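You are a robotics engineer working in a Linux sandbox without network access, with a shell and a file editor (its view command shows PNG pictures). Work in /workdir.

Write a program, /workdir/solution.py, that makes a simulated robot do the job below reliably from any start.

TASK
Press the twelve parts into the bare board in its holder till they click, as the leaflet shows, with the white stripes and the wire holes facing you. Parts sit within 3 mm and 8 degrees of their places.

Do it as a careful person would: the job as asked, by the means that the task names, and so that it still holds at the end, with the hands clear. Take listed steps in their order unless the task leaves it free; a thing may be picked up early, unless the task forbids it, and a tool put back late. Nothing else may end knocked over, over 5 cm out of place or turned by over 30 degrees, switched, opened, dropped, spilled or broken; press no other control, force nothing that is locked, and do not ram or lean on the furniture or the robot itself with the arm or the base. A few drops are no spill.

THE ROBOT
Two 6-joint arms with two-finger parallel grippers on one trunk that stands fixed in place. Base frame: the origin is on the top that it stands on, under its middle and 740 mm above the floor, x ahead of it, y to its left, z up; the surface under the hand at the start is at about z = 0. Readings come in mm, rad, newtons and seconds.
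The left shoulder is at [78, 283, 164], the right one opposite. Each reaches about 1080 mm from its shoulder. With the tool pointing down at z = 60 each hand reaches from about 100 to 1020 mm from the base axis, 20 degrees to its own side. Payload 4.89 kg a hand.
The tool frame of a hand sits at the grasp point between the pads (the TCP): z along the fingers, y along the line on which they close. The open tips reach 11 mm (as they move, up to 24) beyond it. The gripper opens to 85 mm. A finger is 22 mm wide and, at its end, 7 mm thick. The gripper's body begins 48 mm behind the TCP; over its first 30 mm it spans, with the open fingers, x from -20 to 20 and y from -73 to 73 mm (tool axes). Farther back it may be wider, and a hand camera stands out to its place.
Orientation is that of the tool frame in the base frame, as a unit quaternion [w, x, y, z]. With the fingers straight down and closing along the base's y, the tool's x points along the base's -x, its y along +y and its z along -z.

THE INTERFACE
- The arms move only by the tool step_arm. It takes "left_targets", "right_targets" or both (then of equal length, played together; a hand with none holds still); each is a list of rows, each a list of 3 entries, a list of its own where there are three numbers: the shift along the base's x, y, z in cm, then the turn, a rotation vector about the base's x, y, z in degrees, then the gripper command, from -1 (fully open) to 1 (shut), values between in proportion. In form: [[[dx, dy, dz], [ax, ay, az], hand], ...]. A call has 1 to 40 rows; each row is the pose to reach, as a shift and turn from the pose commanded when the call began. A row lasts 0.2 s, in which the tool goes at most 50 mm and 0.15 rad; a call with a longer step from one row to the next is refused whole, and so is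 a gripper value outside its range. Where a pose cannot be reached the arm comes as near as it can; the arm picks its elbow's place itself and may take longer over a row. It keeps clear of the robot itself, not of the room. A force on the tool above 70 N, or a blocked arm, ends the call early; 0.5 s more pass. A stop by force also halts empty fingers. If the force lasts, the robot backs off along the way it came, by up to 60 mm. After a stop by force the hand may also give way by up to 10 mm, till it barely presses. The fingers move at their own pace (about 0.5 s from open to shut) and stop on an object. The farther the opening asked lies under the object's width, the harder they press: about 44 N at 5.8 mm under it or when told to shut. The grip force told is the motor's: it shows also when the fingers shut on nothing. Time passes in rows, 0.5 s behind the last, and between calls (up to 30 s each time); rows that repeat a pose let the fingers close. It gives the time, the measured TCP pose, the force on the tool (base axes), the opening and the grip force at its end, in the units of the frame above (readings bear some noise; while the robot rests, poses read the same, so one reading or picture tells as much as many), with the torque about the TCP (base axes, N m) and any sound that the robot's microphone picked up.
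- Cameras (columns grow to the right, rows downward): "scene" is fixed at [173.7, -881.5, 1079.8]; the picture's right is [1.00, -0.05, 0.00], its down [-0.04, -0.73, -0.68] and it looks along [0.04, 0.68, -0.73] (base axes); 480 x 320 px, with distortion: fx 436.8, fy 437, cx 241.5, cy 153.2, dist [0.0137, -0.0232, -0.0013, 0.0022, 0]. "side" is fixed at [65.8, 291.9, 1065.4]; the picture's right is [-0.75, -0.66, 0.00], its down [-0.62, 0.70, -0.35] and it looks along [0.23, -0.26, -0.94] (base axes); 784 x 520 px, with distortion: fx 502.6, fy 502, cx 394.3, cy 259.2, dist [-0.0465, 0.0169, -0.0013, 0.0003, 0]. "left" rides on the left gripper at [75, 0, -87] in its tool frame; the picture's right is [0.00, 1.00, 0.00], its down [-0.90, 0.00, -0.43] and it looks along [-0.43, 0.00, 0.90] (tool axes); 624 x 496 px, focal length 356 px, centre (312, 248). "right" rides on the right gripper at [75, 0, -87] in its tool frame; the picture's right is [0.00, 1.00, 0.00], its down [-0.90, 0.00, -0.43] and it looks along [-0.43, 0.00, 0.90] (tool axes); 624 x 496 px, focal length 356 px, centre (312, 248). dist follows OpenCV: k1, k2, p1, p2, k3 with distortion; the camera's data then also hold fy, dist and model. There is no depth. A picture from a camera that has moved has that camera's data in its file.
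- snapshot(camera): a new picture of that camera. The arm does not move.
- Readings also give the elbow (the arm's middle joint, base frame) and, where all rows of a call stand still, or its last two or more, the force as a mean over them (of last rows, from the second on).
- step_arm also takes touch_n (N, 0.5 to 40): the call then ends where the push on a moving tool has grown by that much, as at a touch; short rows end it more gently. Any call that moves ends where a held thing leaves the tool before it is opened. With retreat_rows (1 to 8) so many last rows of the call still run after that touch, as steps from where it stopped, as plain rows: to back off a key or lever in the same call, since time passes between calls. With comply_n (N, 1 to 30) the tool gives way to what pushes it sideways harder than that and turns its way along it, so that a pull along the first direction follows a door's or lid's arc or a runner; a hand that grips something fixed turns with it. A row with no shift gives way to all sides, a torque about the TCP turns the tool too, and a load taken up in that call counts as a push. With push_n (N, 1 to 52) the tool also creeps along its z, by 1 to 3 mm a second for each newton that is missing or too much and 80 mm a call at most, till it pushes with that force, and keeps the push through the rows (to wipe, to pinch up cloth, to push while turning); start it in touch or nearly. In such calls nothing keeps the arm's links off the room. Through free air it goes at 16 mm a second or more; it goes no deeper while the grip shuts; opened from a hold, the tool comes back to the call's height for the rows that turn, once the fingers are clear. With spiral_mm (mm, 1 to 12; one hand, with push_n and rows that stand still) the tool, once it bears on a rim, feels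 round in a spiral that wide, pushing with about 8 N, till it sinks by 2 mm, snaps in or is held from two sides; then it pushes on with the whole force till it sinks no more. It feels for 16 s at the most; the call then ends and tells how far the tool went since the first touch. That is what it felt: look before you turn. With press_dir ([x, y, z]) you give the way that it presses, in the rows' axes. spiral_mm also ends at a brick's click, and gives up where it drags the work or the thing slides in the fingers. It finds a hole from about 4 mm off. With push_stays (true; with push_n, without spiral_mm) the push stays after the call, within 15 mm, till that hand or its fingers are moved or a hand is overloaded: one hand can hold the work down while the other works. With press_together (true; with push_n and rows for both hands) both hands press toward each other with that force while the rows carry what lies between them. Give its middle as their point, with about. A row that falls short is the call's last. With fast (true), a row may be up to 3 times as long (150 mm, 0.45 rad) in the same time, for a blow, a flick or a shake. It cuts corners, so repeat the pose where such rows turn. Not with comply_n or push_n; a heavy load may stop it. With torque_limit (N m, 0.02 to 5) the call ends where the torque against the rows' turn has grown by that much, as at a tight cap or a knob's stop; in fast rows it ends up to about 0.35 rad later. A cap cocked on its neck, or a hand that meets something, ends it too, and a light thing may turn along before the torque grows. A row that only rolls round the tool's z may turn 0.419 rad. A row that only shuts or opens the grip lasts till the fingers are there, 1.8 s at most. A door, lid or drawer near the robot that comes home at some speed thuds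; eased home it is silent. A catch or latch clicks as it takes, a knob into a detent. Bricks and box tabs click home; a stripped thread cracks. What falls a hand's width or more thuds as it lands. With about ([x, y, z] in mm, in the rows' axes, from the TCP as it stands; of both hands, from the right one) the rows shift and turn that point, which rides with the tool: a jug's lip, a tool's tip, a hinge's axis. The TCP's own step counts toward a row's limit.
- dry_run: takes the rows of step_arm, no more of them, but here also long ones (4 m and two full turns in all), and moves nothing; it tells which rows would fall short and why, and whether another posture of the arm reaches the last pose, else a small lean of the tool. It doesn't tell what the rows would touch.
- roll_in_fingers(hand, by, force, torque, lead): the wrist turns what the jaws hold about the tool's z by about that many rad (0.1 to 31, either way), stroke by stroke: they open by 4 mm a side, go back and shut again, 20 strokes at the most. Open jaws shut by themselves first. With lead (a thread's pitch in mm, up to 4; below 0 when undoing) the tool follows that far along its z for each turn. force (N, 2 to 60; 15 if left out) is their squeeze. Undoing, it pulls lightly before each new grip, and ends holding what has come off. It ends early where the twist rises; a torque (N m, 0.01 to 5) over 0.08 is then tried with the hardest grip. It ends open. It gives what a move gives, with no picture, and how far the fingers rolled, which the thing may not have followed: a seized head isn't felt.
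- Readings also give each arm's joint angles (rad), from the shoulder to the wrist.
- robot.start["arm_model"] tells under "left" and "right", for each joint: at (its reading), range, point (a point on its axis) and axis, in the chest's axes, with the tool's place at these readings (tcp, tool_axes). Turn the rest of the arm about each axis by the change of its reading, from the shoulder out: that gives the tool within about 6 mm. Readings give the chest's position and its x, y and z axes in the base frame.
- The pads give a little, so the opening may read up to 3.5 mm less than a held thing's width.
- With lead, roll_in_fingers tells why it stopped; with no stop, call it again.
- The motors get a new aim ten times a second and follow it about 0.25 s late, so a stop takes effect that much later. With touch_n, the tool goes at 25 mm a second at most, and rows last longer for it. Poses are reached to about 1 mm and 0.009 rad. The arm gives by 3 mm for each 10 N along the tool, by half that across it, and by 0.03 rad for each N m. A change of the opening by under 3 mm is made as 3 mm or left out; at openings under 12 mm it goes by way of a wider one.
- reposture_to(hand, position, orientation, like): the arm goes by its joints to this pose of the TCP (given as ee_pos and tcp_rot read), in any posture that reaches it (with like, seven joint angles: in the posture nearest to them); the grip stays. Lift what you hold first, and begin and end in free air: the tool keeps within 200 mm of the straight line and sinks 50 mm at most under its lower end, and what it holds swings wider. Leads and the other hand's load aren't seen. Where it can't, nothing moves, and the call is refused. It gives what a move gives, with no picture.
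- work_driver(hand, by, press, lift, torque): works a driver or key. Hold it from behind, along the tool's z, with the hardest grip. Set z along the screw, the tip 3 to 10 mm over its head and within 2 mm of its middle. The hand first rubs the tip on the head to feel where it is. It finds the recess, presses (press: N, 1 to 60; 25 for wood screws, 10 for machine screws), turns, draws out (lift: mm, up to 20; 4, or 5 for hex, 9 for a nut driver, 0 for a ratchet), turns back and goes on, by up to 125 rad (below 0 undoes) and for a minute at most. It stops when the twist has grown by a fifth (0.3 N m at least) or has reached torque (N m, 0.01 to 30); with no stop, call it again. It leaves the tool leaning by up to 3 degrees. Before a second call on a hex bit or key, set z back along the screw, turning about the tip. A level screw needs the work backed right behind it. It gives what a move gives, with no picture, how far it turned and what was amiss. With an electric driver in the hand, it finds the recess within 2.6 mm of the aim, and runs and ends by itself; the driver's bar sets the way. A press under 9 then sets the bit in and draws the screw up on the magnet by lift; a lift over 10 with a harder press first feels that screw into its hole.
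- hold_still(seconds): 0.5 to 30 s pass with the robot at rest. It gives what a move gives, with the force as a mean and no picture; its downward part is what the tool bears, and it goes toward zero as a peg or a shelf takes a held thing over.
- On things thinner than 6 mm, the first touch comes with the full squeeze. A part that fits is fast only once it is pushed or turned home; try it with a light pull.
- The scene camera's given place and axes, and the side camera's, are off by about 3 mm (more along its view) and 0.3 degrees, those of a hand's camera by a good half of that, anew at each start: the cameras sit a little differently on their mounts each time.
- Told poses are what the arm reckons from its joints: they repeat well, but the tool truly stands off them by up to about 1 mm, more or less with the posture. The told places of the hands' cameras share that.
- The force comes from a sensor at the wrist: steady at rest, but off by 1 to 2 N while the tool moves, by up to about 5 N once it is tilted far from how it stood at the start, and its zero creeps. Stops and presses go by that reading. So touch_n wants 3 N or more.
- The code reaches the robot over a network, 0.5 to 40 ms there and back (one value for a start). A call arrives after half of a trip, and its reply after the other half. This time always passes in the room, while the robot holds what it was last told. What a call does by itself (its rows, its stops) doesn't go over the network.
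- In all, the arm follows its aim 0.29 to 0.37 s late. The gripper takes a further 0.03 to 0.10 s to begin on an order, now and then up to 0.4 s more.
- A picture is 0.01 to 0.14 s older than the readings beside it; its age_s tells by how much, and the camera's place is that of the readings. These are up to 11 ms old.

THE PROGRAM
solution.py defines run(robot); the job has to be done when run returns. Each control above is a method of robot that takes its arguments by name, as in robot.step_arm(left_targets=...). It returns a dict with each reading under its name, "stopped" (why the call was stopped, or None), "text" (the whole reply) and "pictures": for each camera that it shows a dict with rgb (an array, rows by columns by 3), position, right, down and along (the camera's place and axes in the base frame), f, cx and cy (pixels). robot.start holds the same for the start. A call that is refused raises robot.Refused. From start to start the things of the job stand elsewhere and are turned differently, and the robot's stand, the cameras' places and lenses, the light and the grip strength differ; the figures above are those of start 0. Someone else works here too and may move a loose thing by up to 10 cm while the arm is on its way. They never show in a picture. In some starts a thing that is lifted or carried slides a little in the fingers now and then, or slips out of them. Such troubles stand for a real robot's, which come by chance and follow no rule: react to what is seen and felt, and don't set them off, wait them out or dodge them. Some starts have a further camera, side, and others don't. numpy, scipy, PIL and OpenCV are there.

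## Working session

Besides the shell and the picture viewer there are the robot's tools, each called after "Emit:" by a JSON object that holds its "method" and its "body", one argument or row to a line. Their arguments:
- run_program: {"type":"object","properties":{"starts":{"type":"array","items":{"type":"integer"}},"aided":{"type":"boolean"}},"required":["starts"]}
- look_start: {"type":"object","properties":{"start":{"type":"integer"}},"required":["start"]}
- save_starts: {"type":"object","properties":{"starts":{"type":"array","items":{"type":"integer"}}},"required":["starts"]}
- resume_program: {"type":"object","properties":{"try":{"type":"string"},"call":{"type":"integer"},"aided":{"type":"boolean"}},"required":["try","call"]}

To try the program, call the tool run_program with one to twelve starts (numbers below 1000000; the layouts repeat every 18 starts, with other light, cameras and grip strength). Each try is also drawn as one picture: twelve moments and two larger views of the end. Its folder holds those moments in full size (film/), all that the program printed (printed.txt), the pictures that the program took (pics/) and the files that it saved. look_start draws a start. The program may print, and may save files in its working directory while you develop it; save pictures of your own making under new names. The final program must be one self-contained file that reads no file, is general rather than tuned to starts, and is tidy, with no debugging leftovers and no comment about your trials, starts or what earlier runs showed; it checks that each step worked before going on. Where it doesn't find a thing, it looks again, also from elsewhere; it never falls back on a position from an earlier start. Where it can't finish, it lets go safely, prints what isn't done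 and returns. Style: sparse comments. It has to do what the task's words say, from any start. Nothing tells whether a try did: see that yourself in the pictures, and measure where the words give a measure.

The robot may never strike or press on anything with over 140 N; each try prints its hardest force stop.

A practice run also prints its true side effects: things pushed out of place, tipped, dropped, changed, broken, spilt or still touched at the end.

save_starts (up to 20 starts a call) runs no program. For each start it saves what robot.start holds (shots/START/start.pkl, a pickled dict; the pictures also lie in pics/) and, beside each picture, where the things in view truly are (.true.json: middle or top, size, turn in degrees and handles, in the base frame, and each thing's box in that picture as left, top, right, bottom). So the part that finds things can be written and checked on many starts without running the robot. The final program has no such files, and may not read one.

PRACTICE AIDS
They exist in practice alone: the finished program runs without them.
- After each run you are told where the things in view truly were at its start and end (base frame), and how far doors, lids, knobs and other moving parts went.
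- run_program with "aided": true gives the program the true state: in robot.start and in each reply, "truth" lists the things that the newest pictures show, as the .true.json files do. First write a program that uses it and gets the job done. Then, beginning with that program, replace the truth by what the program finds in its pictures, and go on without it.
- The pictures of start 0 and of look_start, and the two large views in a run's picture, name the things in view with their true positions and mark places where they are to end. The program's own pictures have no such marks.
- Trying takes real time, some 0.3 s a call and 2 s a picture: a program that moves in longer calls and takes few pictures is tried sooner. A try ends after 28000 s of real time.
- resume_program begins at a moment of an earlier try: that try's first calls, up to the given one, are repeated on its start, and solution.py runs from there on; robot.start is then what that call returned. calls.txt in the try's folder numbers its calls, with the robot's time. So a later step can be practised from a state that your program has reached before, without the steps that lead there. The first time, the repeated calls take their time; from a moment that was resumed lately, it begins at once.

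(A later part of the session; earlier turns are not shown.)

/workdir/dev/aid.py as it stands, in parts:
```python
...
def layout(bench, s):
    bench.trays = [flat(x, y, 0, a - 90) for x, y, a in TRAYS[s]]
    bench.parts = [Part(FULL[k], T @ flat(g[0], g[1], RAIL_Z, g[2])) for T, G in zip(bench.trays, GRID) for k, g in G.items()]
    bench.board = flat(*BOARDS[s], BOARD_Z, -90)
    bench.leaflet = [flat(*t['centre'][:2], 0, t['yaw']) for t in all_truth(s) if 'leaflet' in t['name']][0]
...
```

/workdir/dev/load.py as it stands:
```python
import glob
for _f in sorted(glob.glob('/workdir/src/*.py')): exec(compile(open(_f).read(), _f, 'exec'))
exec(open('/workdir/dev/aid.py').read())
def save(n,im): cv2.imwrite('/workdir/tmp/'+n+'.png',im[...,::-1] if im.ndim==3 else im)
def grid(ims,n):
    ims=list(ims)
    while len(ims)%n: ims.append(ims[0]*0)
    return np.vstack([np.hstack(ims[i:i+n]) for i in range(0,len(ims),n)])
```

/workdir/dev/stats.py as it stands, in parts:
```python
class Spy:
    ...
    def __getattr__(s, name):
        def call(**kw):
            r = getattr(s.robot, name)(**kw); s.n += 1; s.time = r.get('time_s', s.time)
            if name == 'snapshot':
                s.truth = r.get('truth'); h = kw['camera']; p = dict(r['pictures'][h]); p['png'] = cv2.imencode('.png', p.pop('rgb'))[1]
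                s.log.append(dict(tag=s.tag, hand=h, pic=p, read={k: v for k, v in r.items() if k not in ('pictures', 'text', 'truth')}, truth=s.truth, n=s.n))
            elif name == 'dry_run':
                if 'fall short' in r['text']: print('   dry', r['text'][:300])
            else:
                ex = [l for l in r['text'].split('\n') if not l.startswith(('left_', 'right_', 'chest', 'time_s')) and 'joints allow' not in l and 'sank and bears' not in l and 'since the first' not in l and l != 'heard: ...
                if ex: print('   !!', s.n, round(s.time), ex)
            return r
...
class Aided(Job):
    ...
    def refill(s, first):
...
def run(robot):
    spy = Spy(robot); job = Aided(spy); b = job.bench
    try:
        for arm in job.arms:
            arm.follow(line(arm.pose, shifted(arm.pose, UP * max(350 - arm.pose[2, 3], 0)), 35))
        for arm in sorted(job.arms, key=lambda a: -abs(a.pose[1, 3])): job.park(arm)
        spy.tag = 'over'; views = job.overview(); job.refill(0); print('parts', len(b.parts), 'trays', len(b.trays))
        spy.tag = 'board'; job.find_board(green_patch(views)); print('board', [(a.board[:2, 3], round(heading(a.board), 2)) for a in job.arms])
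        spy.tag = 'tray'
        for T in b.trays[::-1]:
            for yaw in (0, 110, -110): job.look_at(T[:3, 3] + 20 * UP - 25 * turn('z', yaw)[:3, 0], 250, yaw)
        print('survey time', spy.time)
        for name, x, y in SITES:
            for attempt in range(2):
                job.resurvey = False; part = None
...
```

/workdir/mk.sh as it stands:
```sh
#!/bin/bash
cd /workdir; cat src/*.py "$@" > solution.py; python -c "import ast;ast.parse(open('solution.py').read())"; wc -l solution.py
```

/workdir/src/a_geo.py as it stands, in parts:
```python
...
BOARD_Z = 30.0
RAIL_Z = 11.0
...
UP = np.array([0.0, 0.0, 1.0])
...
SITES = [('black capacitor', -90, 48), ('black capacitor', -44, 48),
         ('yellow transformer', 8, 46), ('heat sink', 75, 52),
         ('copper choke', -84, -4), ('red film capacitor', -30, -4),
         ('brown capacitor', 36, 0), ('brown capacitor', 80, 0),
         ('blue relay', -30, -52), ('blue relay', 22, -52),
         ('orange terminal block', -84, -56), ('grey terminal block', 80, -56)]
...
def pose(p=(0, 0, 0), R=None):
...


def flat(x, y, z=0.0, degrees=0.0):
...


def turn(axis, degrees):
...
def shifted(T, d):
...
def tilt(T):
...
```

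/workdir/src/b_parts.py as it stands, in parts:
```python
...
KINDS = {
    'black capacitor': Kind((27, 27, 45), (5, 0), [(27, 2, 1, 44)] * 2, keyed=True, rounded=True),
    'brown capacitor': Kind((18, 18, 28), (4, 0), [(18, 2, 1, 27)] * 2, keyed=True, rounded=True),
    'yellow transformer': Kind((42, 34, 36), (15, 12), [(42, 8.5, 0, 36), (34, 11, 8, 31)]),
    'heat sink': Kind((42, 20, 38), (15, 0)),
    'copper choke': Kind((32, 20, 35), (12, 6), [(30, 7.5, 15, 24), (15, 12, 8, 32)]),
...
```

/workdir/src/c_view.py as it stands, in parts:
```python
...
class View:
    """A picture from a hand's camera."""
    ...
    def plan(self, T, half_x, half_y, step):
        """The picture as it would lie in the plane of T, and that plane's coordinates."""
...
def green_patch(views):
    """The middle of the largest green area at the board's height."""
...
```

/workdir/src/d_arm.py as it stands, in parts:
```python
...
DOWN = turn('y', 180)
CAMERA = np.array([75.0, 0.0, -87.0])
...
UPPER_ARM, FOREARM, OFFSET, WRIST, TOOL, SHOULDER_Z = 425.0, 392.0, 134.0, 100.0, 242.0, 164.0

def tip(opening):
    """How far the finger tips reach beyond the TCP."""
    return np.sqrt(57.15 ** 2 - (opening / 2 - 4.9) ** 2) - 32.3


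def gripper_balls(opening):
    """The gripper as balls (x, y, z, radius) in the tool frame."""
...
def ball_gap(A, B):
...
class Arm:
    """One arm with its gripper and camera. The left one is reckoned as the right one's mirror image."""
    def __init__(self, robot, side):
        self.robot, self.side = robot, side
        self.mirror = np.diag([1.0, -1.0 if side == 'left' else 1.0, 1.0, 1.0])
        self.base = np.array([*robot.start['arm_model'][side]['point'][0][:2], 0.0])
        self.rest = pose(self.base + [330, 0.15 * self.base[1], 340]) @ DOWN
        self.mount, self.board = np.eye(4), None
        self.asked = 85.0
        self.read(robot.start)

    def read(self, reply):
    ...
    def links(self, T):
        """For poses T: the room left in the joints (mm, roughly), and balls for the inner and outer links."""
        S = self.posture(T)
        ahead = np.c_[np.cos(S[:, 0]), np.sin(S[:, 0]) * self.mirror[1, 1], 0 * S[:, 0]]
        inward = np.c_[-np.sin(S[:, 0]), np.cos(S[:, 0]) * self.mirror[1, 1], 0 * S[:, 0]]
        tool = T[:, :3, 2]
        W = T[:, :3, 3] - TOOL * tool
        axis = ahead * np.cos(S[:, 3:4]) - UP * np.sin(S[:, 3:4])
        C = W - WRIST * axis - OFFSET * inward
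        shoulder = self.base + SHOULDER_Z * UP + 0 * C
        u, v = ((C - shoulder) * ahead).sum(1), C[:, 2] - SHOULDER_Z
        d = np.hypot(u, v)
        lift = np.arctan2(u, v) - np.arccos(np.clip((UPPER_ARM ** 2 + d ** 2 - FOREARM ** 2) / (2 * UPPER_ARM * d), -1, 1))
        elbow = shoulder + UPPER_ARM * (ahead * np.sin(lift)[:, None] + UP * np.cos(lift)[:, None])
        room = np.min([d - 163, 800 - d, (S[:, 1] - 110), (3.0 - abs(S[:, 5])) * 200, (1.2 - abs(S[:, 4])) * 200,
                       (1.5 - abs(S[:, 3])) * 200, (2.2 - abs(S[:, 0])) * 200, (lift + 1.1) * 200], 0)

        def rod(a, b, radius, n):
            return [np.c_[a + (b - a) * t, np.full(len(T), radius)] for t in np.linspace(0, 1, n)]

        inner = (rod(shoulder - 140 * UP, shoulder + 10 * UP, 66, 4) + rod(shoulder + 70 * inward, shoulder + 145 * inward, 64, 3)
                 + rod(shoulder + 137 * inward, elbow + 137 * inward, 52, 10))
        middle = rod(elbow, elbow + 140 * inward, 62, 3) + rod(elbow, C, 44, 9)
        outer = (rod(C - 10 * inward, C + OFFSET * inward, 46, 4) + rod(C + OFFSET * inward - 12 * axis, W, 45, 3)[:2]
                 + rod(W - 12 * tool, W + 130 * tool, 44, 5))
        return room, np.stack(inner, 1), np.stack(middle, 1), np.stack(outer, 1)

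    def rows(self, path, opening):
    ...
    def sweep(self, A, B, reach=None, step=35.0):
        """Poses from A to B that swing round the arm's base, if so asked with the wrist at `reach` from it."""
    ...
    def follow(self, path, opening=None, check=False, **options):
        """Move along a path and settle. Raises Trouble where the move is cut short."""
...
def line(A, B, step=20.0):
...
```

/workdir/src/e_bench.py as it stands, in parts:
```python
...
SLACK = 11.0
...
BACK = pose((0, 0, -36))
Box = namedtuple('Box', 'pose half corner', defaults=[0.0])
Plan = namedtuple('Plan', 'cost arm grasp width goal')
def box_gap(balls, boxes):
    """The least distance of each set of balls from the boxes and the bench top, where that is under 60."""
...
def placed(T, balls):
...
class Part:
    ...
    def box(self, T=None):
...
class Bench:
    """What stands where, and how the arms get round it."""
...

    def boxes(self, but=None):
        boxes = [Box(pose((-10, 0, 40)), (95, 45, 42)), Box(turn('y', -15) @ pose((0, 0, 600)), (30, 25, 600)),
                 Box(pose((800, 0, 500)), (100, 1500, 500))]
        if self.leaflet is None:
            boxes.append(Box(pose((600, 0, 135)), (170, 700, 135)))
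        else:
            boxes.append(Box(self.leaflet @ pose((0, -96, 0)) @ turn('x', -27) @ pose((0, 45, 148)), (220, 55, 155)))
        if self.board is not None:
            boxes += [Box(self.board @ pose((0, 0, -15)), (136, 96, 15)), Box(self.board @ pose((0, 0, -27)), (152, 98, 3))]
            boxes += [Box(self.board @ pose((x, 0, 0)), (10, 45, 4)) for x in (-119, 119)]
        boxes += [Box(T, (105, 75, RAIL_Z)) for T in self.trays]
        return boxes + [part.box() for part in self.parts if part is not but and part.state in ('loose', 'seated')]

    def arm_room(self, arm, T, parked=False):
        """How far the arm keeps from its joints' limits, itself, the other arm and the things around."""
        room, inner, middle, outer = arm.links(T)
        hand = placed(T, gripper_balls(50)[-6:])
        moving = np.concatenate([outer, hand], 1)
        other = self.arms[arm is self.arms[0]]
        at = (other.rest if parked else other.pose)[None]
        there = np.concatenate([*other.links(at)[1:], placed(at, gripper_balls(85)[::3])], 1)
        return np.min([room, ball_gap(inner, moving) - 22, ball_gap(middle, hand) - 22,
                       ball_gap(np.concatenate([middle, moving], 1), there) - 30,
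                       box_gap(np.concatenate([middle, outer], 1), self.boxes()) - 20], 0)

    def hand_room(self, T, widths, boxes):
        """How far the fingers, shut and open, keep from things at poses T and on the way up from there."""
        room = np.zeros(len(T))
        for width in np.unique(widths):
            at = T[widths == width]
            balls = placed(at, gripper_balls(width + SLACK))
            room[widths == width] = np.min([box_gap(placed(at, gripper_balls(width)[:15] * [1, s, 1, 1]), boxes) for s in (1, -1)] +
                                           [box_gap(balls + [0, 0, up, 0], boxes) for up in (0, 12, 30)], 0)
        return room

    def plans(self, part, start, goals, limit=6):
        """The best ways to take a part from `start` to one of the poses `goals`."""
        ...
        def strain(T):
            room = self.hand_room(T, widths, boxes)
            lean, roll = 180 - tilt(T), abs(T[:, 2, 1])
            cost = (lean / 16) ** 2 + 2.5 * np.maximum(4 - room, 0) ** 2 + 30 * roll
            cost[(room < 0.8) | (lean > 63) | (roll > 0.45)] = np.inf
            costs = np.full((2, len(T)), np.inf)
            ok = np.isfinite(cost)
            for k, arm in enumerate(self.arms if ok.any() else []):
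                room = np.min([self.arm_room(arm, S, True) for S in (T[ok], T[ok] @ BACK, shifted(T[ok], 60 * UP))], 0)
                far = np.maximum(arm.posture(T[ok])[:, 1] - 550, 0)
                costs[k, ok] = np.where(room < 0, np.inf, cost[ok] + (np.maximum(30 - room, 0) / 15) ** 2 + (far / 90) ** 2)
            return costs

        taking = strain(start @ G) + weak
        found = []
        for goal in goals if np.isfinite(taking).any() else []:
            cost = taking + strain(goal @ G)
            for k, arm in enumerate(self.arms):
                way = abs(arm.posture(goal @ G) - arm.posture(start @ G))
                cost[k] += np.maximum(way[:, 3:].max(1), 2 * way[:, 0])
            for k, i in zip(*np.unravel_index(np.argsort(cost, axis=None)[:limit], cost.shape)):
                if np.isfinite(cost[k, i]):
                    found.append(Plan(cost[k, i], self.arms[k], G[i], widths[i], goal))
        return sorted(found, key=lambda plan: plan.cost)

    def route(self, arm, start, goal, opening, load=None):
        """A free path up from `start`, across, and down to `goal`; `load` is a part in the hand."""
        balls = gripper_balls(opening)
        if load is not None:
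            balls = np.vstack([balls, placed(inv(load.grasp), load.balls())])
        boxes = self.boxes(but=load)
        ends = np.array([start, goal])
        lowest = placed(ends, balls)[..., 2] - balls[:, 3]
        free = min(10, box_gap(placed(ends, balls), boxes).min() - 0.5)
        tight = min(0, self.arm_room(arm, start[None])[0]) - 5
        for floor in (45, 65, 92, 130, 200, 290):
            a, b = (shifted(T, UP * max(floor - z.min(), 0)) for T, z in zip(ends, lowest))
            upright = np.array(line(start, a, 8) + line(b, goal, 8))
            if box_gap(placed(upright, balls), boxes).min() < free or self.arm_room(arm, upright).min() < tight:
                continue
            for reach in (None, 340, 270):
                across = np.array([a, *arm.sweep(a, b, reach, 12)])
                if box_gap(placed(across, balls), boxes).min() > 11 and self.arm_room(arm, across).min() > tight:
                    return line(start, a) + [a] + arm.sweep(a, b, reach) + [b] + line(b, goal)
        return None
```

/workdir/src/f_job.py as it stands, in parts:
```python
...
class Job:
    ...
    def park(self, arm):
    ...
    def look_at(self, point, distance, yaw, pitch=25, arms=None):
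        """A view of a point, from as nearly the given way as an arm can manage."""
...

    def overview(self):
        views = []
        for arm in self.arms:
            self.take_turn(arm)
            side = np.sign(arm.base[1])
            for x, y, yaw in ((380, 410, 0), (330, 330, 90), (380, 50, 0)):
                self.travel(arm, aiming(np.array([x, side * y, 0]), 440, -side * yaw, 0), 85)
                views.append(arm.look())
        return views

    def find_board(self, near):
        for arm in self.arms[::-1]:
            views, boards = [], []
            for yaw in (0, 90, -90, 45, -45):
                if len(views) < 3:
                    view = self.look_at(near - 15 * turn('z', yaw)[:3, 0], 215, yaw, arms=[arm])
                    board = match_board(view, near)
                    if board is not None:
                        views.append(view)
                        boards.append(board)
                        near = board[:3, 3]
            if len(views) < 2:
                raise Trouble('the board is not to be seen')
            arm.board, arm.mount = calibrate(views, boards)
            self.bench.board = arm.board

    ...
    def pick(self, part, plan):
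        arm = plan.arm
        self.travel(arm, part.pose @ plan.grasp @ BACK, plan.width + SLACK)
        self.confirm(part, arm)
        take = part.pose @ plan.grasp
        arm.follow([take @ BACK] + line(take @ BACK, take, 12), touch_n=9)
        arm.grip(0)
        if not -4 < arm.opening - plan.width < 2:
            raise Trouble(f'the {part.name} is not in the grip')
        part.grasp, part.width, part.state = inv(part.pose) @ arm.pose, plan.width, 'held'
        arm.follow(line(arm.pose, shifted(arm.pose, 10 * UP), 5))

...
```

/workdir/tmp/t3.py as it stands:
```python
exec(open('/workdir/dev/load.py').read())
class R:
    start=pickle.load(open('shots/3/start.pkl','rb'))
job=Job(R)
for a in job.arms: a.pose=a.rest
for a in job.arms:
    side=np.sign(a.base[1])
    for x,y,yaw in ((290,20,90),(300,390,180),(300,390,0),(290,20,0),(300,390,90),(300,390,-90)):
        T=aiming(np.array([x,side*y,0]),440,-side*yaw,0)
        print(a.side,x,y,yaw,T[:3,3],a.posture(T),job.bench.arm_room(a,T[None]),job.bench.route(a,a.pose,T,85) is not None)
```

View /workdir/tmp/a.png

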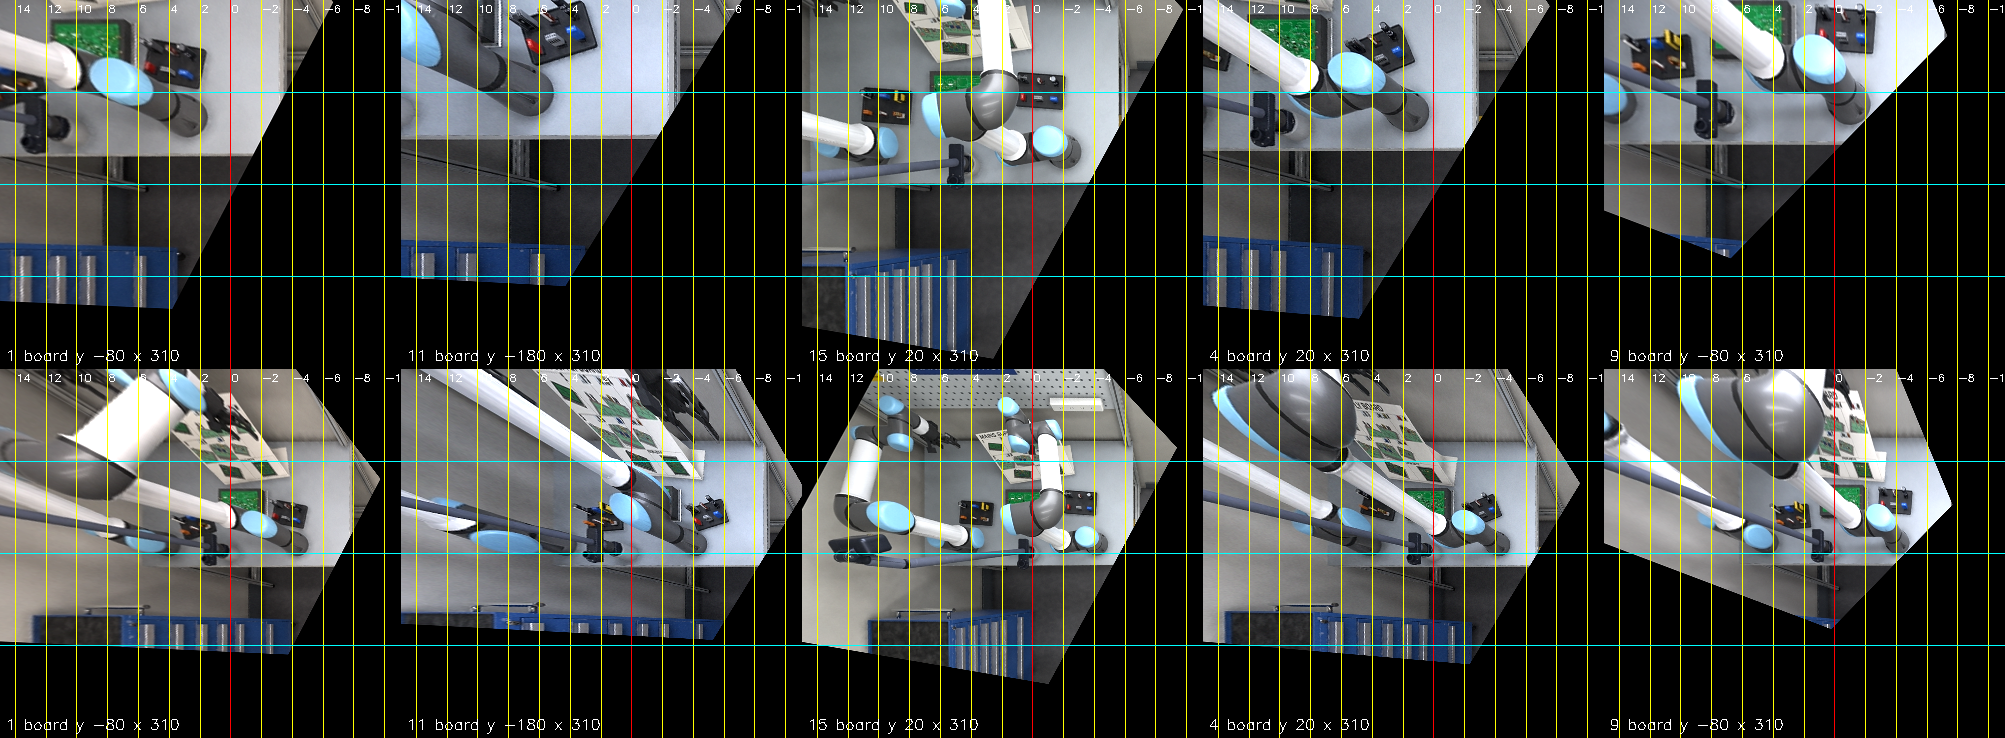

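```bash
cd /workdir && sed -i 's/self.rest = pose(self.base + \[330, 0.15 \* self.base\[1\], 340\]) @ DOWN/self.rest = pose(self.base + [330, 0, 340]) @ DOWN/' src/d_arm.py && cat > dev/probe.py <<'E'
def run(robot):
    job = Job(robot); rng = np.random.default_rng(1); out = []
    for arm in job.arms:
        arm.follow(line(arm.pose, shifted(arm.pose, UP * max(350 - arm.pose[2, 3], 0)), 35) + arm.sweep(shifted(arm.pose, UP * max(350 - arm.pose[2, 3], 0)), arm.rest))
    for n in range(900):
        arm = job.arms[n % 2]; side = np.sign(arm.base[1])
        for _ in range(50):
            zone = rng.integers(3)
            p = [rng.uniform(90, 330), side * [rng.uniform(180, 600), rng.uniform(-150, 200), rng.uniform(-420, -100)][zone], rng.uniform(35, 240)]
            a = rng.uniform(0, 360)
            T = pose(p) @ turn('z', a) @ turn('y', rng.uniform(0, 55)) @ turn('z', -a + rng.uniform(-180, 180)) @ DOWN
            r = job.bench.arm_room(arm, T[None])[0]
            if -45 < r < 25 and arm.links(T[None])[0][0] > -20: break
        path = arm.sweep(arm.pose, T, 340, 30.)
        fine = arm.sweep(arm.pose, T, 340, 5.)
        k = max(len(fine) - 25, 1)
        path = fine[:k][::-1][::k // 15 + 1][::-1] + fine[k:]
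        opening = rng.choice([25, 45, 85])
        try: text = robot.dry_run(**{arm.side + '_targets': arm.rows(path, opening)})['text']
        except robot.Refused as e: text = 'refused ' + str(e)
        out.append((arm.side, np.array(path), opening, text))
    pickle.dump((out, [a.pose for a in job.arms]), open('probe.pkl', 'wb'))
E
./mk.sh dev/aid.py dev/probe.py
```

```text
700 solution.py
```

Emit:
{"method": "run_program", "body": {
  "starts": [0],
  "aided": true
}}

```text
start 0: the program ran to its end; ended at 19 s after 902 calls; force stops 0; side effects: none; picture: runs/009_start0/film.png
truly, at the start (base frame, mm): black capacitor middle [261.0, 409.0, 31.0], turned -83.0 degrees; black capacitor middle [346.0, -366.0, 31.0], turned 171.0 degrees; yellow transformer middle [277.0, 274.0, 27.0], turned 7.0 degrees; heat sink middle [368.0, -232.0, 28.0], turned -99.0 degrees; copper choke middle [202.0, 265.0, 26.0], turned -83.0 degrees; red film capacitor middle [293.0, -220.0, 19.0], turned -9.0 degrees; brown capacitor middle [194.0, 332.0, 23.0], turned 7.0 degrees; brown capacitor middle [357.0, -299.0, 23.0], turned -99.0 degrees; blue relay middle [269.0, 342.0, 21.0], turned -83.0 degrees; blue relay middle [271.0, -354.0, 21.0], turned -99.0 degrees; orange terminal block middle [185.0, 400.0, 20.0], turned -83.0 degrees; grey terminal block middle [282.0, -287.0, 20.0], turned -99.0 degrees; leaflet middle [563.0, 30.0, 133.0], turned -99.0 degrees; right parts tray middle [319.0, -293.0, 6.0], turned -99.0 degrees; left parts tray middle [231.0, 337.0, 6.0], turned -83.0 degrees
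truly, at the end (base frame, mm): black capacitor middle [261.0, 409.0, 31.0], turned -83.0 degrees; black capacitor middle [346.0, -366.0, 31.0], turned 171.0 degrees; yellow transformer middle [277.0, 274.0, 27.0], turned 7.0 degrees; heat sink middle [368.0, -232.0, 28.0], turned -99.0 degrees; copper choke middle [202.0, 265.0, 26.0], turned -83.0 degrees; red film capacitor middle [293.0, -220.0, 19.0], turned -9.0 degrees; brown capacitor middle [194.0, 332.0, 23.0], turned 7.0 degrees; brown capacitor middle [357.0, -299.0, 23.0], turned -99.0 degrees; blue relay middle [269.0, 342.0, 21.0], turned -83.0 degrees; blue relay middle [271.0, -354.0, 21.0], turned -99.0 degrees; orange terminal block middle [185.0, 400.0, 20.0], turned -83.0 degrees; grey terminal block middle [282.0, -287.0, 20.0], turned -99.0 degrees; right parts tray middle [319.0, -293.0, 6.0], turned -99.0 degrees; left parts tray middle [231.0, 337.0, 6.0], turned -83.0 degrees
```

```bash
cd /workdir && cat > tmp/t.py <<'E'
exec(open('/workdir/dev/load.py').read())
import re, collections
class R: start=pickle.load(open('shots/0/start.pkl','rb'))
job=Job(R); out,rest=pickle.load(open('runs/009_start0/probe.pkl','rb'))
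A={a.side:a for a in job.arms}
print(collections.Counter(re.sub(r'row \d+: ','',(re.search(r'\(row \d+: [^;]*',t) or [t[:40]])[0]) for *_,t in out))
pole=job.bench.boxes()[:2]
def feats(arm,T,op):
    room,i,m,o=arm.links(T); g=placed(T,gripper_balls(op)); f,body,cam,wr=g[:,:-6],g[:,-6:-3],g[:,-3:],o
    other=job.arms[arm is job.arms[0]]; _,oi,om,oo=other.links(other.rest[None])
    F={'joint':room}
    for n,x in (('fing',f),('body',body),('cam',cam),('wr',o[:,-5:]),('w1',o[:,:-5]),('fore',m)):
        if n!='fore':
            F[n+'-col']=ball_gap(i[:,:4],x); F[n+'-sh']=ball_gap(i[:,4:7],x); F[n+'-up']=ball_gap(i[:,7:],x)
        if n in('cam','fing'): F[n+'-fore']=ball_gap(m,x)
        x2=x.copy(); F[n+'-foot']=box_gap(x+[0,0,1000,0],[Box(shifted(pole[0].pose,1000*UP),pole[0].half)]); F[n+'-pole']=box_gap(x+[0,0,1000,0],[Box(shifted(pole[1].pose,1000*UP),pole[1].half)])
        F[n+'-oinner']=ball_gap(x,oi); F[n+'-oouter']=ball_gap(x,np.concatenate([om,oo,placed(other.rest[None],gripper_balls(85))],1))
    return F
good=collections.defaultdict(list); bad=[]
for side,path,op,t in out:
    if t.startswith('refused'): continue
    m=re.search(r'\(row (\d+): ([^;]*)',t); k=int(m[1])-1 if m else len(path)
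    F=feats(A[side],path,op)
    if k>0:
        for n in F: good[n].append(F[n][:k].min())
    if m: bad.append(({n:F[n][k] for n in F},m[2],side,path[k],k))
lo={n:np.min(v) for n,v in good.items()}
by=collections.defaultdict(list)
for F,why,side,T,k in bad:
    n=min(F,key=lambda n:F[n]-min(lo[n],25)); by[n].append((round(F[n]),why[-12:]))
for n in good: 
    if lo[n]<50 or by[n]: print(n,'passed down to',np.sort(good[n])[:4].round(),'failed at',len(by[n]),np.percentile([b[0] for b in by[n]],[0,50,90,100]) if by[n] else '',set(b[1] for b in by[n]))
E
python tmp/t.py
```

```text
Counter({'every row is in reach': 481, "(the arm would meet the robot's body": 255, '(the arm would meet the other arm': 159, '(joint 6 at its end (1 is at the shoulder)': 5})
joint passed down to [-19. -18. -18. -18.] failed at 13 [-19.  -17.   -1.2  -1. ] {'he shoulder)', "robot's body", 'he other arm'}
fing-col passed down to [10. 11. 13. 15.] failed at 16 [ 6. 22. 31. 35.] {"robot's body"}
fing-sh passed down to [-1.  2.  5.  5.] failed at 21 [-6. 12. 28. 32.] {"robot's body"}
fing-up passed down to [15. 18. 21. 21.] failed at 34 [15.  36.  45.7 48. ] {"robot's body"}
fing-fore passed down to [28. 36. 42. 43.] failed at 1 [42. 42. 42. 42.] {"robot's body"}
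fing-foot passed down to [-29. -29. -28. -26.] failed at 22 [-42.  -25.  -11.1  -6. ] {"robot's body"}
fing-pole passed down to [-13. -12.   0.   7.] failed at 47 [-29.    1.   20.8  37. ] {"robot's body"}
fing-oinner passed down to [ 5.  7. 10. 12.] failed at 79 [-35.   10.   33.4  44. ] {'he other arm'}
fing-oouter passed down to [42. 45. 58. 59.] failed at 0  set()
body-col passed down to [49. 57. 60. 62.] failed at 0  set()
body-sh passed down to [24. 31. 34. 35.] failed at 4 [20.  32.  40.8 42. ] {"robot's body"}
body-up passed down to [40. 45. 50. 50.] failed at 0  set()
body-foot passed down to [-7. -5. -1.  1.] failed at 5 [-10.  -5.   5.   5.] {"robot's body"}
body-pole passed down to [ 9. 15. 18. 18.] failed at 9 [-15.   18.   29.8  37. ] {"robot's body"}
body-oinner passed down to [22. 23. 24. 24.] failed at 39 [-4. 25. 33. 41.] {'he other arm'}
body-oouter passed down to [12. 20. 24. 28.] failed at 0  set()
cam-col passed down to [22. 25. 26. 28.] failed at 1 [26. 26. 26. 26.] {"robot's body"}
cam-sh passed down to [-3.  7.  7.  9.] failed at 0  set()
cam-up passed down to [21. 21. 23. 23.] failed at 15 [16.  21.  26.8 33. ] {"robot's body"}
cam-fore passed down to [2. 5. 6. 8.] failed at 0  set()
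cam-foot passed down to [-23. -18. -14. -13.] failed at 0  set()
cam-pole passed down to [-12. -10.  -9.  -7.] failed at 23 [-31.   -8.    5.6  30. ] {"robot's body"}
cam-oinner passed down to [-9.  1.  2.  2.] failed at 25 [-44.    4.   16.8  22. ] {'he other arm'}
cam-oouter passed down to [28. 33. 41. 41.] failed at 0  set()
wr-sh passed down to [31. 33. 34. 35.] failed at 6 [27.  34.5 49.  53. ] {"robot's body"}
wr-up passed down to [46. 47. 49. 50.] failed at 0  set()
wr-foot passed down to [-1.  2.  2. 10.] failed at 0  set()
wr-pole passed down to [-8. -8. -7. -6.] failed at 19 [-49.   -6.    6.8  14. ] {"robot's body"}
wr-oinner passed down to [-2.  4.  4.  7.] failed at 9 [-43.   0.  17.  21.] {'he other arm'}
wr-oouter passed down to [-18. -18.  -9.  -7.] failed at 2 [-4.  -3.  -2.2 -2. ] {'he other arm'}
w1-col passed down to [32. 32. 33. 34.] failed at 11 [29. 32. 33. 34.] {"robot's body"}
w1-sh passed down to [30. 30. 32. 33.] failed at 1 [26. 26. 26. 26.] {"robot's body"}
w1-up passed down to [29. 32. 33. 33.] failed at 1 [25. 25. 25. 25.] {"robot's body"}
w1-foot passed down to [-17.  13.  31.  32.] failed at 1 [-17. -17. -17. -17.] {"robot's body"}
w1-pole passed down to [4. 6. 7. 9.] failed at 9 [ 0.  10.  19.2 24. ] {"robot's body"}
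w1-oinner passed down to [27. 29. 29. 29.] failed at 3 [26. 28. 32. 33.] {'he other arm'}
w1-oouter passed down to [-0. 25. 32. 33.] failed at 0  set()
fore-pole passed down to [-13. -11.  -5.   4.] failed at 3 [ 1.  1.  9. 11.] {"robot's body"}
fore-oouter passed down to [34. 43. 83. 89.] failed at 0  set()
```

```bash
cd /workdir && cat > tmp/t.py <<'E'
exec(open('/workdir/dev/load.py').read())
import re
class R: start=pickle.load(open('shots/0/start.pkl','rb'))
job=Job(R); out,rest=pickle.load(open('runs/009_start0/probe.pkl','rb'))
A={a.side:a for a in job.arms}; D={s:[] for s in A}
for side,path,op,t in out:
    m=re.search(r'\(row (\d+): ([^;]*)',t); k=int(m[1])-1 if m else len(path)
    if m and 'joint' in m[2]: continue
    if k>0: D[side].append((path[k-1],-1,op))
    if k>6: D[side].append((path[k-6],-1,op))
    if m: D[side].append((path[k],1,op))
P=[]
for s,arm in A.items():
    T=np.array([d[0] for d in D[s]]); y=np.array([d[1] for d in D[s]]); other=job.arms[arm is job.arms[0]]
    P.append((T,y,arm.links(T),other.links(other.rest[None]),other.rest,np.array([d[2] for d in D[s]])))
names='z0 r0 r1 r2 cx cz cr col sh up wr w1 poletilt poler polex fy fz fr'.split()
x0=np.array([0,40,45,45,70,-95,35,0,0,0,5,15,15,35,0,45,-60,25.])
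def gaps(x):
    p=dict(zip(names,x)); G=[]
    for T,y,(room,i,m,o),(_,oi,om,oo),rest,op in P:
        hb=np.array([[0,0,p['z0'],p['r0']],[0,0,-45,p['r1']],[0,0,-90,p['r2']],[p['cx'],0,p['cz'],p['cr']],[0,p['fy'],p['fz'],p['fr']],[0,-p['fy'],p['fz'],p['fr']]])
        add=np.r_[[p['col']]*4,[p['sh']]*3,[p['up']]*10][:,None]*[0,0,0,1]
        mv=np.concatenate([placed(T,hb),o+np.r_[[p['w1']]*6,[p['wr']]*5][:,None]*[0,0,0,1]],1)
        h=np.arange(40,900,30.); pole=np.c_[p['polex']-h*np.tan(np.radians(p['poletilt'])),0*h,h,0*h+p['poler']][None]
        G.append(np.min([ball_gap(i+add,mv),ball_gap(mv,oi+add),ball_gap(np.concatenate([mv,m],1),pole)],0))
    return np.concatenate(G)
Y=np.concatenate([p[1] for p in P])
r=least_squares(lambda x:np.r_[np.maximum(gaps(x)*Y+1,0),(x-x0)*.05],x0,loss='soft_l1',diff_step=None,x_scale=5,max_nfev=40)
print(dict(zip(names,r.x.round(1).tolist()))); g=gaps(r.x)
print('fail gaps',np.percentile(g[Y>0],[50,90,97,99,100]),'pass gaps',np.percentile(g[Y<0],[0,1,3,10]))
E
timeout 500 python tmp/t.py
```

```text
{'z0': -5.4, 'r0': 17.7, 'r1': 22.4, 'r2': 49.1, 'cx': 77.9, 'cz': -101.5, 'cr': 13.9, 'col': 34.3, 'sh': 23.3, 'up': 20.1, 'wr': -6.9, 'w1': -3.4, 'poletilt': 15.7, 'poler': 21.0, 'polex': 41.4, 'fy': 51.0, 'fz': -31.5, 'fr': 19.2}
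fail gaps [-6.1   7.48 14.93 17.52 62.98] pass gaps [-21.75 -11.25  -4.58   3.25]
```

```bash
cd /workdir && python - <<'E'
s=open('/workdir/src/d_arm.py').read()
s=s.replace('''rod(shoulder - 140 * UP, shoulder + 10 * UP, 66, 4) + rod(shoulder + 70 * inward, shoulder + 145 * inward, 64, 3)
                 + rod(shoulder + 137 * inward, elbow + 137 * inward, 52, 10))''','''rod(shoulder - 140 * UP, shoulder + 10 * UP, 97, 4) + rod(shoulder + 70 * inward, shoulder + 145 * inward, 87, 3)
                 + rod(shoulder + 137 * inward, elbow + 137 * inward, 72, 10))''')
s=s.replace('''+ rod(C + OFFSET * inward - 12 * axis, W, 45, 3)[:2]
                 + rod(W - 12 * tool, W + 130 * tool, 44, 5))''','''+ rod(C + OFFSET * inward - 12 * axis, W, 43, 3)[:2]
                 + rod(W - 12 * tool, W + 130 * tool, 40, 5))''').replace("C + OFFSET * inward, 46, 4)","C + OFFSET * inward, 43, 4)")
s=s.replace('''

def tip(opening)''','''# The hand and the camera pole as the robot's own collision check treats them.
HULL = np.array([[0, 0, -5, 20], [0, 0, -90, 50], [78, 0, -101, 17], [0, 51, -31, 21], [0, -51, -31, 21]], float)
POLE = np.array([[41 - 0.28 * z, 0, z, 24] for z in range(40, 900, 30)])


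def tip(opening)''',1)
open('/workdir/src/d_arm.py','w').write(s)
s=open('/workdir/src/e_bench.py').read()
old=s[s.index("    def boxes("):s.index("    def hand_room")]
new='''    def boxes(self, but=None):
        room = flat(210, -180, BOARD_Z, -90) if self.board is None else self.board
        boxes = [Box(pose((-10, 0, 40)), (95, 45, 42)), Box(turn('y', -15) @ pose((0, 0, 600)), (30, 25, 600)),
                 Box(room @ pose((0, 505, 500)), (1500, 100, 600)), Box(room @ pose((-870, 0, 500)), (100, 1500, 600))]
        if self.leaflet is None:
            boxes.append(Box(pose((600, 0, 135)), (170, 700, 135)))
        else:
            boxes.append(Box(self.leaflet @ pose((0, -96, 0)) @ turn('x', -27) @ pose((0, 45, 148)), (220, 55, 155)))
        if self.board is not None:
            boxes += [Box(self.board @ pose((0, 0, -15)), (136, 96, 15)), Box(self.board @ pose((0, 0, -27)), (152, 98, 3))]
            boxes += [Box(self.board @ pose((x, 0, 0)), (10, 45, 4)) for x in (-119, 119)]
        boxes += [Box(T, (105, 75, RAIL_Z)) for T in self.trays]
        return boxes + [part.box() for part in self.parts if part is not but and part.state in ('loose', 'seated')]

    def arm_room(self, arm, T, parked=False):
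        """How far the arm keeps from its joints' limits, itself, the other arm and the things around."""
        room, inner, middle, outer = arm.links(T)
        moving = np.concatenate([outer, placed(T, HULL)], 1)
        other = self.arms[arm is self.arms[0]]
        at = (other.rest if parked else other.pose)[None]
        fixed, *free = other.links(at)[1:]
        there = np.concatenate([POLE[None], fixed, np.concatenate([*free, placed(at, HULL)], 1) + [0, 0, 0, 25]], 1)
        return np.min([room, ball_gap(inner, moving) - 3, ball_gap(np.concatenate([middle, moving], 1), there) - 6,
                       box_gap(np.concatenate([middle, outer], 1), self.boxes()) - 22], 0)

'''
s=s.replace(old,new)
open('/workdir/src/e_bench.py','w').write(s)
s=open('/workdir/dev/stats.py').read()
s=s.replace("'chest', 'time_s')","'chest', 'time_s', 'head pan', 'hardest press', 'stops so far')")
s=s.replace("for arm in sorted(job.arms, key=lambda a: -abs(a.pose[1, 3])): job.park(arm)","for arm in job.arms: arm.follow(arm.sweep(arm.pose, arm.rest), check=True)")
s=s.replace("r['text'][:300]","r['text'][:130]")
open('/workdir/dev/stats.py','w').write(s)
s=open('/workdir/src/f_job.py').read()
s=s.replace("if not -4 < arm.opening - plan.width < 2:","if abs(arm.opening - plan.width) > 3.5:")
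open('/workdir/src/f_job.py','w').write(s)
E
cat >> dev/load.py <<'E'
class FakeArm:
    def __init__(s, side, read, mount):
        w, x, y, z = read[side + '_tcp_rot']; s.side = side
        s.pose = pose(read[side + '_ee_pos'], Rotation.from_quat([x, y, z, w])); s.opening = read[side + '_opening']; s.mount = mount
def load_run(d, cal=True):
    D = pickle.load(open(f'/workdir/runs/{d}/log.pkl', 'rb')); out = []
    for l in D['log']:
        p = dict(l['pic']); p['rgb'] = cv2.imdecode(p['png'], 1)
        v = View(p, FakeArm(l['hand'], l['read'], D['cal'][l['hand']][1] if cal else np.eye(4))); v.l = l; v.tag = l['tag']; v.board = D['cal'][l['hand']][0]; v.run = d; out.append(v)
    return out
E
cat > tmp/v.py <<'E'
exec(open('dev/load.py').read())
ims=[]
for r in ('008_start11','008_start16'):
    ims+=[cv2.resize(v.rgb,None,fx=.75,fy=.75,interpolation=cv2.INTER_AREA) for v in load_run(r) if v.tag=='over']
save('a',grid(ims,3))
E
python tmp/v.py; sed -i 's/for s in (0,1,6,11,16):/for s in (0,6,11,16):/' tmp/t3.py; cat > tmp/plan.py <<'E'
exec(open('/workdir/dev/load.py').read())
import sys
class R: start=pickle.load(open('shots/3/start.pkl','rb'))
arms=[Arm(R,s) for s in('left','right')]
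for a in arms: a.pose=a.rest
for s in map(int,sys.argv[1:]):
    b=Bench(arms); layout(b,s); t=time.time(); out=[]
    for name,x,y in SITES:
        site=b.board@pose((x,y,0)); goals=[site] if KINDS[name].keyed else [site,site@turn('z',180)]
        c=[(pl,p) for p in b.parts if p.name==name and p.state=='loose' for pl in b.plans(p,p.pose,goals)[:1]]
        if not c: out.append(name[:3]+' NONE'); continue
        pl,p=min(c,key=lambda c:c[0].cost); p.grasp=pl.grasp
        r1=b.route(pl.arm,pl.arm.pose,p.pose@pl.grasp@BACK,pl.width+SLACK)
        r2=b.route(pl.arm,shifted(p.pose@pl.grasp,8*UP),shifted(pl.goal@pl.grasp,16*UP),pl.width,p)
        out.append('%s %s%d l%d c%.0f%s'%(name[:3],pl.arm.side[0],pl.width,round(180-tilt(pl.grasp)),pl.cost,'' if r1 and r2 else ' NOROUTE'))
        p.pose=pl.goal; p.state='seated'
    print(s,'%.0fs'%(time.time()-t),'|'.join(out),flush=True)
E
python tmp/plan.py 0 1 2 6 9 10 11 13 14 16 17
```

```text
0 9s bla r27 l0 c3|bla l27 l10 c4|yel l34 l0 c2|hea r20 l0 c1|cop l15 l10 c3|red r13 l0 c1|bro r18 l0 c2|bro l18 l20 c7|blu l29 l10 c3|blu r29 l10 c5|ora r20 l20 c20 NOROUTE|gre r14 l10 c3
1 8s bla r27 l10 c4|bla l27 l20 c5|yel l34 l0 c2|hea r20 l0 c1|cop l15 l0 c0|red r13 l20 c7|bro l18 l10 c3|bro r18 l10 c3|blu l16 l10 c2|blu r29 l20 c12|ora l14 l20 c6|gre r33 l30 c12
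2 8s bla l27 l0 c2|bla r27 l10 c4|yel l34 l0 c1|hea r20 l0 c1|cop l15 l20 c5|red r13 l10 c3|bro r18 l10 c3|bro l18 l10 c4|blu l16 l0 c2|blu r29 l30 c17|ora l20 l10 c5|gre r14 l20 c7
6 8s bla l27 l10 c3|bla r27 l10 c5|yel l34 l10 c3|hea r20 l0 c0|cop l30 l20 c11|red r13 l0 c2|bro r18 l10 c2|bro l18 l20 c8|blu l29 l10 c3|blu r16 l30 c10|ora l20 l20 c8|gre r14 l10 c3
9 8s bla l27 l10 c2|bla r27 l0 c3|yel l34 l0 c1|hea r20 l0 c1|cop l15 l0 c0|red r13 l10 c4|bro r18 l0 c2|bro l18 l10 c4|blu l16 l10 c2|blu r29 l10 c5|ora l14 l30 c9|gre r33 l10 c4
10 8s bla l27 l0 c2|bla r27 l10 c4|yel l34 l0 c2|hea r20 l0 c0|cop l15 l10 c3|red r13 l0 c2|bro r18 l0 c2|bro l18 l10 c4|blu l16 l0 c2|blu r16 l20 c9|ora l14 l0 c2|gre r14 l10 c2
11 8s bla l27 l0 c1|bla r27 l0 c3|yel r34 l0 c1|hea r42 l10 c3|cop l15 l0 c0|red r13 l30 c15|bro r18 l10 c3|bro r18 l10 c3|blu l16 l0 c1|blu r16 l10 c4|ora l20 l10 c5|gre r33 l30 c10
13 8s bla l27 l0 c2|bla r27 l20 c5|yel l34 l0 c1|hea r20 l0 c1|cop l15 l10 c3|red r13 l0 c2|bro r18 l10 c2|bro l18 l10 c4|blu l16 l0 c2|blu r16 l20 c6|ora l20 l10 c4|gre r14 l10 c2
14 8s bla l27 l0 c2|bla r27 l10 c2|yel l34 l0 c2|hea r20 l0 c1|cop l15 l0 c2|red l13 l0 c1|bro r18 l0 c2|bro l18 l10 c4|blu l16 l0 c2|blu r16 l10 c2|ora l14 l0 c3|gre r14 l0 c1
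16 9s bla l27 l10 c3|bla r27 l10 c3|yel l34 l10 c3|hea r20 l0 c1|cop l15 l20 c6|red r13 l10 c3|bro r18 l10 c2|bro l18 l20 c8|blu l29 l10 c3|blu r29 l20 c12|ora l20 l30 c12|gre r14 l20 c5
17 9s bla l27 l0 c2|bla r27 l10 c5|yel l34 l0 c1|hea r20 l0 c0|cop l15 l10 c3|red r13 l0 c2|bro r18 l10 c2|bro l18 l10 c6|blu l16 l0 c2|blu r16 l20 c5|ora l20 l20 c7|gre r14 l10 c2Traceback (most recent call last):
  File "/workdir/tmp/v.py", line 4, in <module>
    ims+=[cv2.resize(v.rgb,None,fx=.75,fy=.75,interpolation=cv2.INTER_AREA) for v in load_run(r) if v.tag=='over']
                                                                                     ~~~~~~~~^^^
  File "<string>", line 17, in load_run
  File "<string>", line 11, in __init__
KeyError: 'left_tcp_rot'
```

View /workdir/tmp/a.png

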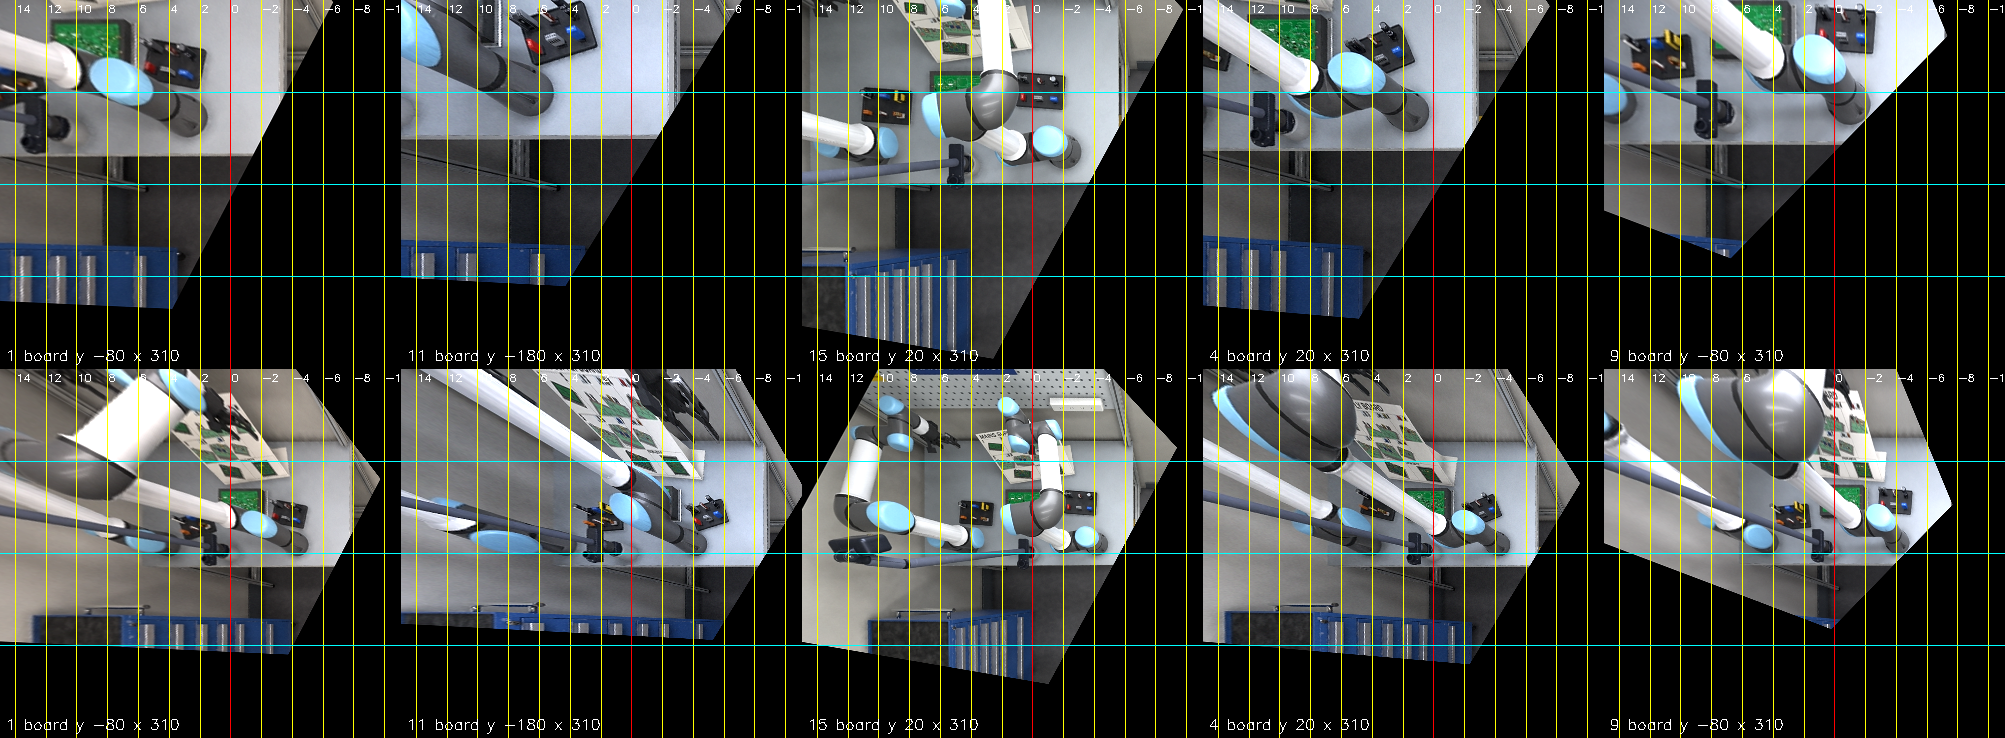

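```bash
cd /workdir && python - <<'E'
s=open('/workdir/src/e_bench.py').read()
s=s.replace("np.where(room < 0, np.inf, cost[ok] + (np.maximum(30 - room, 0) / 15) ** 2 + (far / 90) ** 2)","np.where(room < -10, np.inf, cost[ok] + (np.maximum(30 - room, 0) / 14) ** 2 + (far / 90) ** 2)")
old=s[s.index("            for k, i in zip(*np.unravel_index(np.argsort(cost, axis=None)[:limit]"):s.index("    def route(")]
new='''                for _ in range(limit):
                    i = cost[k].argmin()
                    if np.isfinite(cost[k, i]):
                        found.append(Plan(cost[k, i], arm, G[i], widths[i], goal))
                        cost[k, abs(G[:, :3, :3] - G[i, :3, :3]).max((1, 2)) < 0.01] = np.inf
        return sorted(found, key=lambda plan: plan.cost)

'''
s=s.replace(old,new)
s=s.replace("tight = min(0, self.arm_room(arm, start[None])[0]) - 5","room = self.arm_room(arm, ends)\n        tight = min(0, room[0], max(room[1], -10)) - 5")
open('/workdir/src/e_bench.py','w').write(s)
s=open('/workdir/src/f_job.py').read()
old=s[s.index("    def overview("):s.index("    def find_board")]
new='''    def overview(self):
        """Views from high above that cover the bench."""
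        x, y = (310, 20) if self.bench.board is None else self.bench.board[:2, 3]
        return [self.look_at(np.array([x + dx, y + dy, 0]), 440, yaw, 0)
                for dx, dy, yaw in ((60, -400, 0), (30, -220, 90), (60, 0, 0), (30, 220, -90), (60, 400, 0))]

'''
s=s.replace(old,new)
open('/workdir/src/f_job.py','w').write(s)
s=open('/workdir/dev/stats.py').read()
s=s.replace("read={k: v for k, v in r.items() if k not in ('pictures', 'text', 'truth')}","read=s.last")
s=s.replace("            else:\n                ex =","            else:\n                s.last = {k: v for k, v in r.items() if k not in ('pictures', 'text', 'truth')}\n                ex =")
s=s.replace("spy.tag = 'over'; views = job.overview(); job.refill(0); print('parts', len(b.parts), 'trays', len(b.trays))",
"spy.tag = 'first'; b.board = flat(*green_patch([job.look_at(np.array([340, 0, 0]), 440, 0, 0)]), -90)\n        spy.tag = 'over'; views = job.overview(); job.refill(0); print('parts', len(b.parts), 'trays', len(b.trays))")
s="import builtins\n_f = open('dev.txt', 'w')\ndef print(*a): builtins.print(*a, file=_f, flush=True)\n"+s
open('/workdir/dev/stats.py','w').write(s)
s=open('/workdir/dev/load.py').read()
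s=s.replace('''        p = dict(l['pic']); p['rgb']''','''        if 'left_tcp_rot' not in l['read']:
            q = l['pic']; C = pose(q['position'], Rotation.from_matrix(np.array([q['right'], q['down'], q['along']]).T))
            a = np.radians(25.4); T = C @ inv(pose(CAMERA, np.array([[0, 1, 0], [-np.cos(a), 0, -np.sin(a)], [-np.sin(a), 0, np.cos(a)]]).T))
            w = [float(t.split(' w ')[1].split()[0]) for t in open(f'/workdir/runs/{d}/printed.txt') if t.startswith('==') and int(t.split('call ')[1].split()[0]) < l['n']]
            l['read'] = {l['hand'] + '_ee_pos': T[:3, 3], l['hand'] + '_tcp_rot': np.roll(Rotation.from_matrix(T[:3, :3]).as_quat(), 1),
                         l['hand'] + '_opening': w[-1] + {'pre': 11, 'after': 10, 'hover': 0, 'lost': 0}[l['tag']] if l['tag'] in ('pre', 'after', 'hover', 'lost') else 85}
        p = dict(l['pic']); p['rgb']''')
open('/workdir/dev/load.py','w').write(s)
E
python tmp/plan.py 0; python tmp/v.py; ./mk.sh dev/aid.py dev/stats.py
```

```text
0 11s bla r27 l0 c3|bla l27 l10 c4|yel l34 l0 c2|hea r20 l0 c1|cop l15 l10 c4|red r13 l0 c1|bro r18 l0 c2|bro l18 l20 c7|blu l29 l10 c3|blu r29 l10 c5|ora r20 l20 c21 NOROUTE|gre r14 l10 c3
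785 solution.py
```

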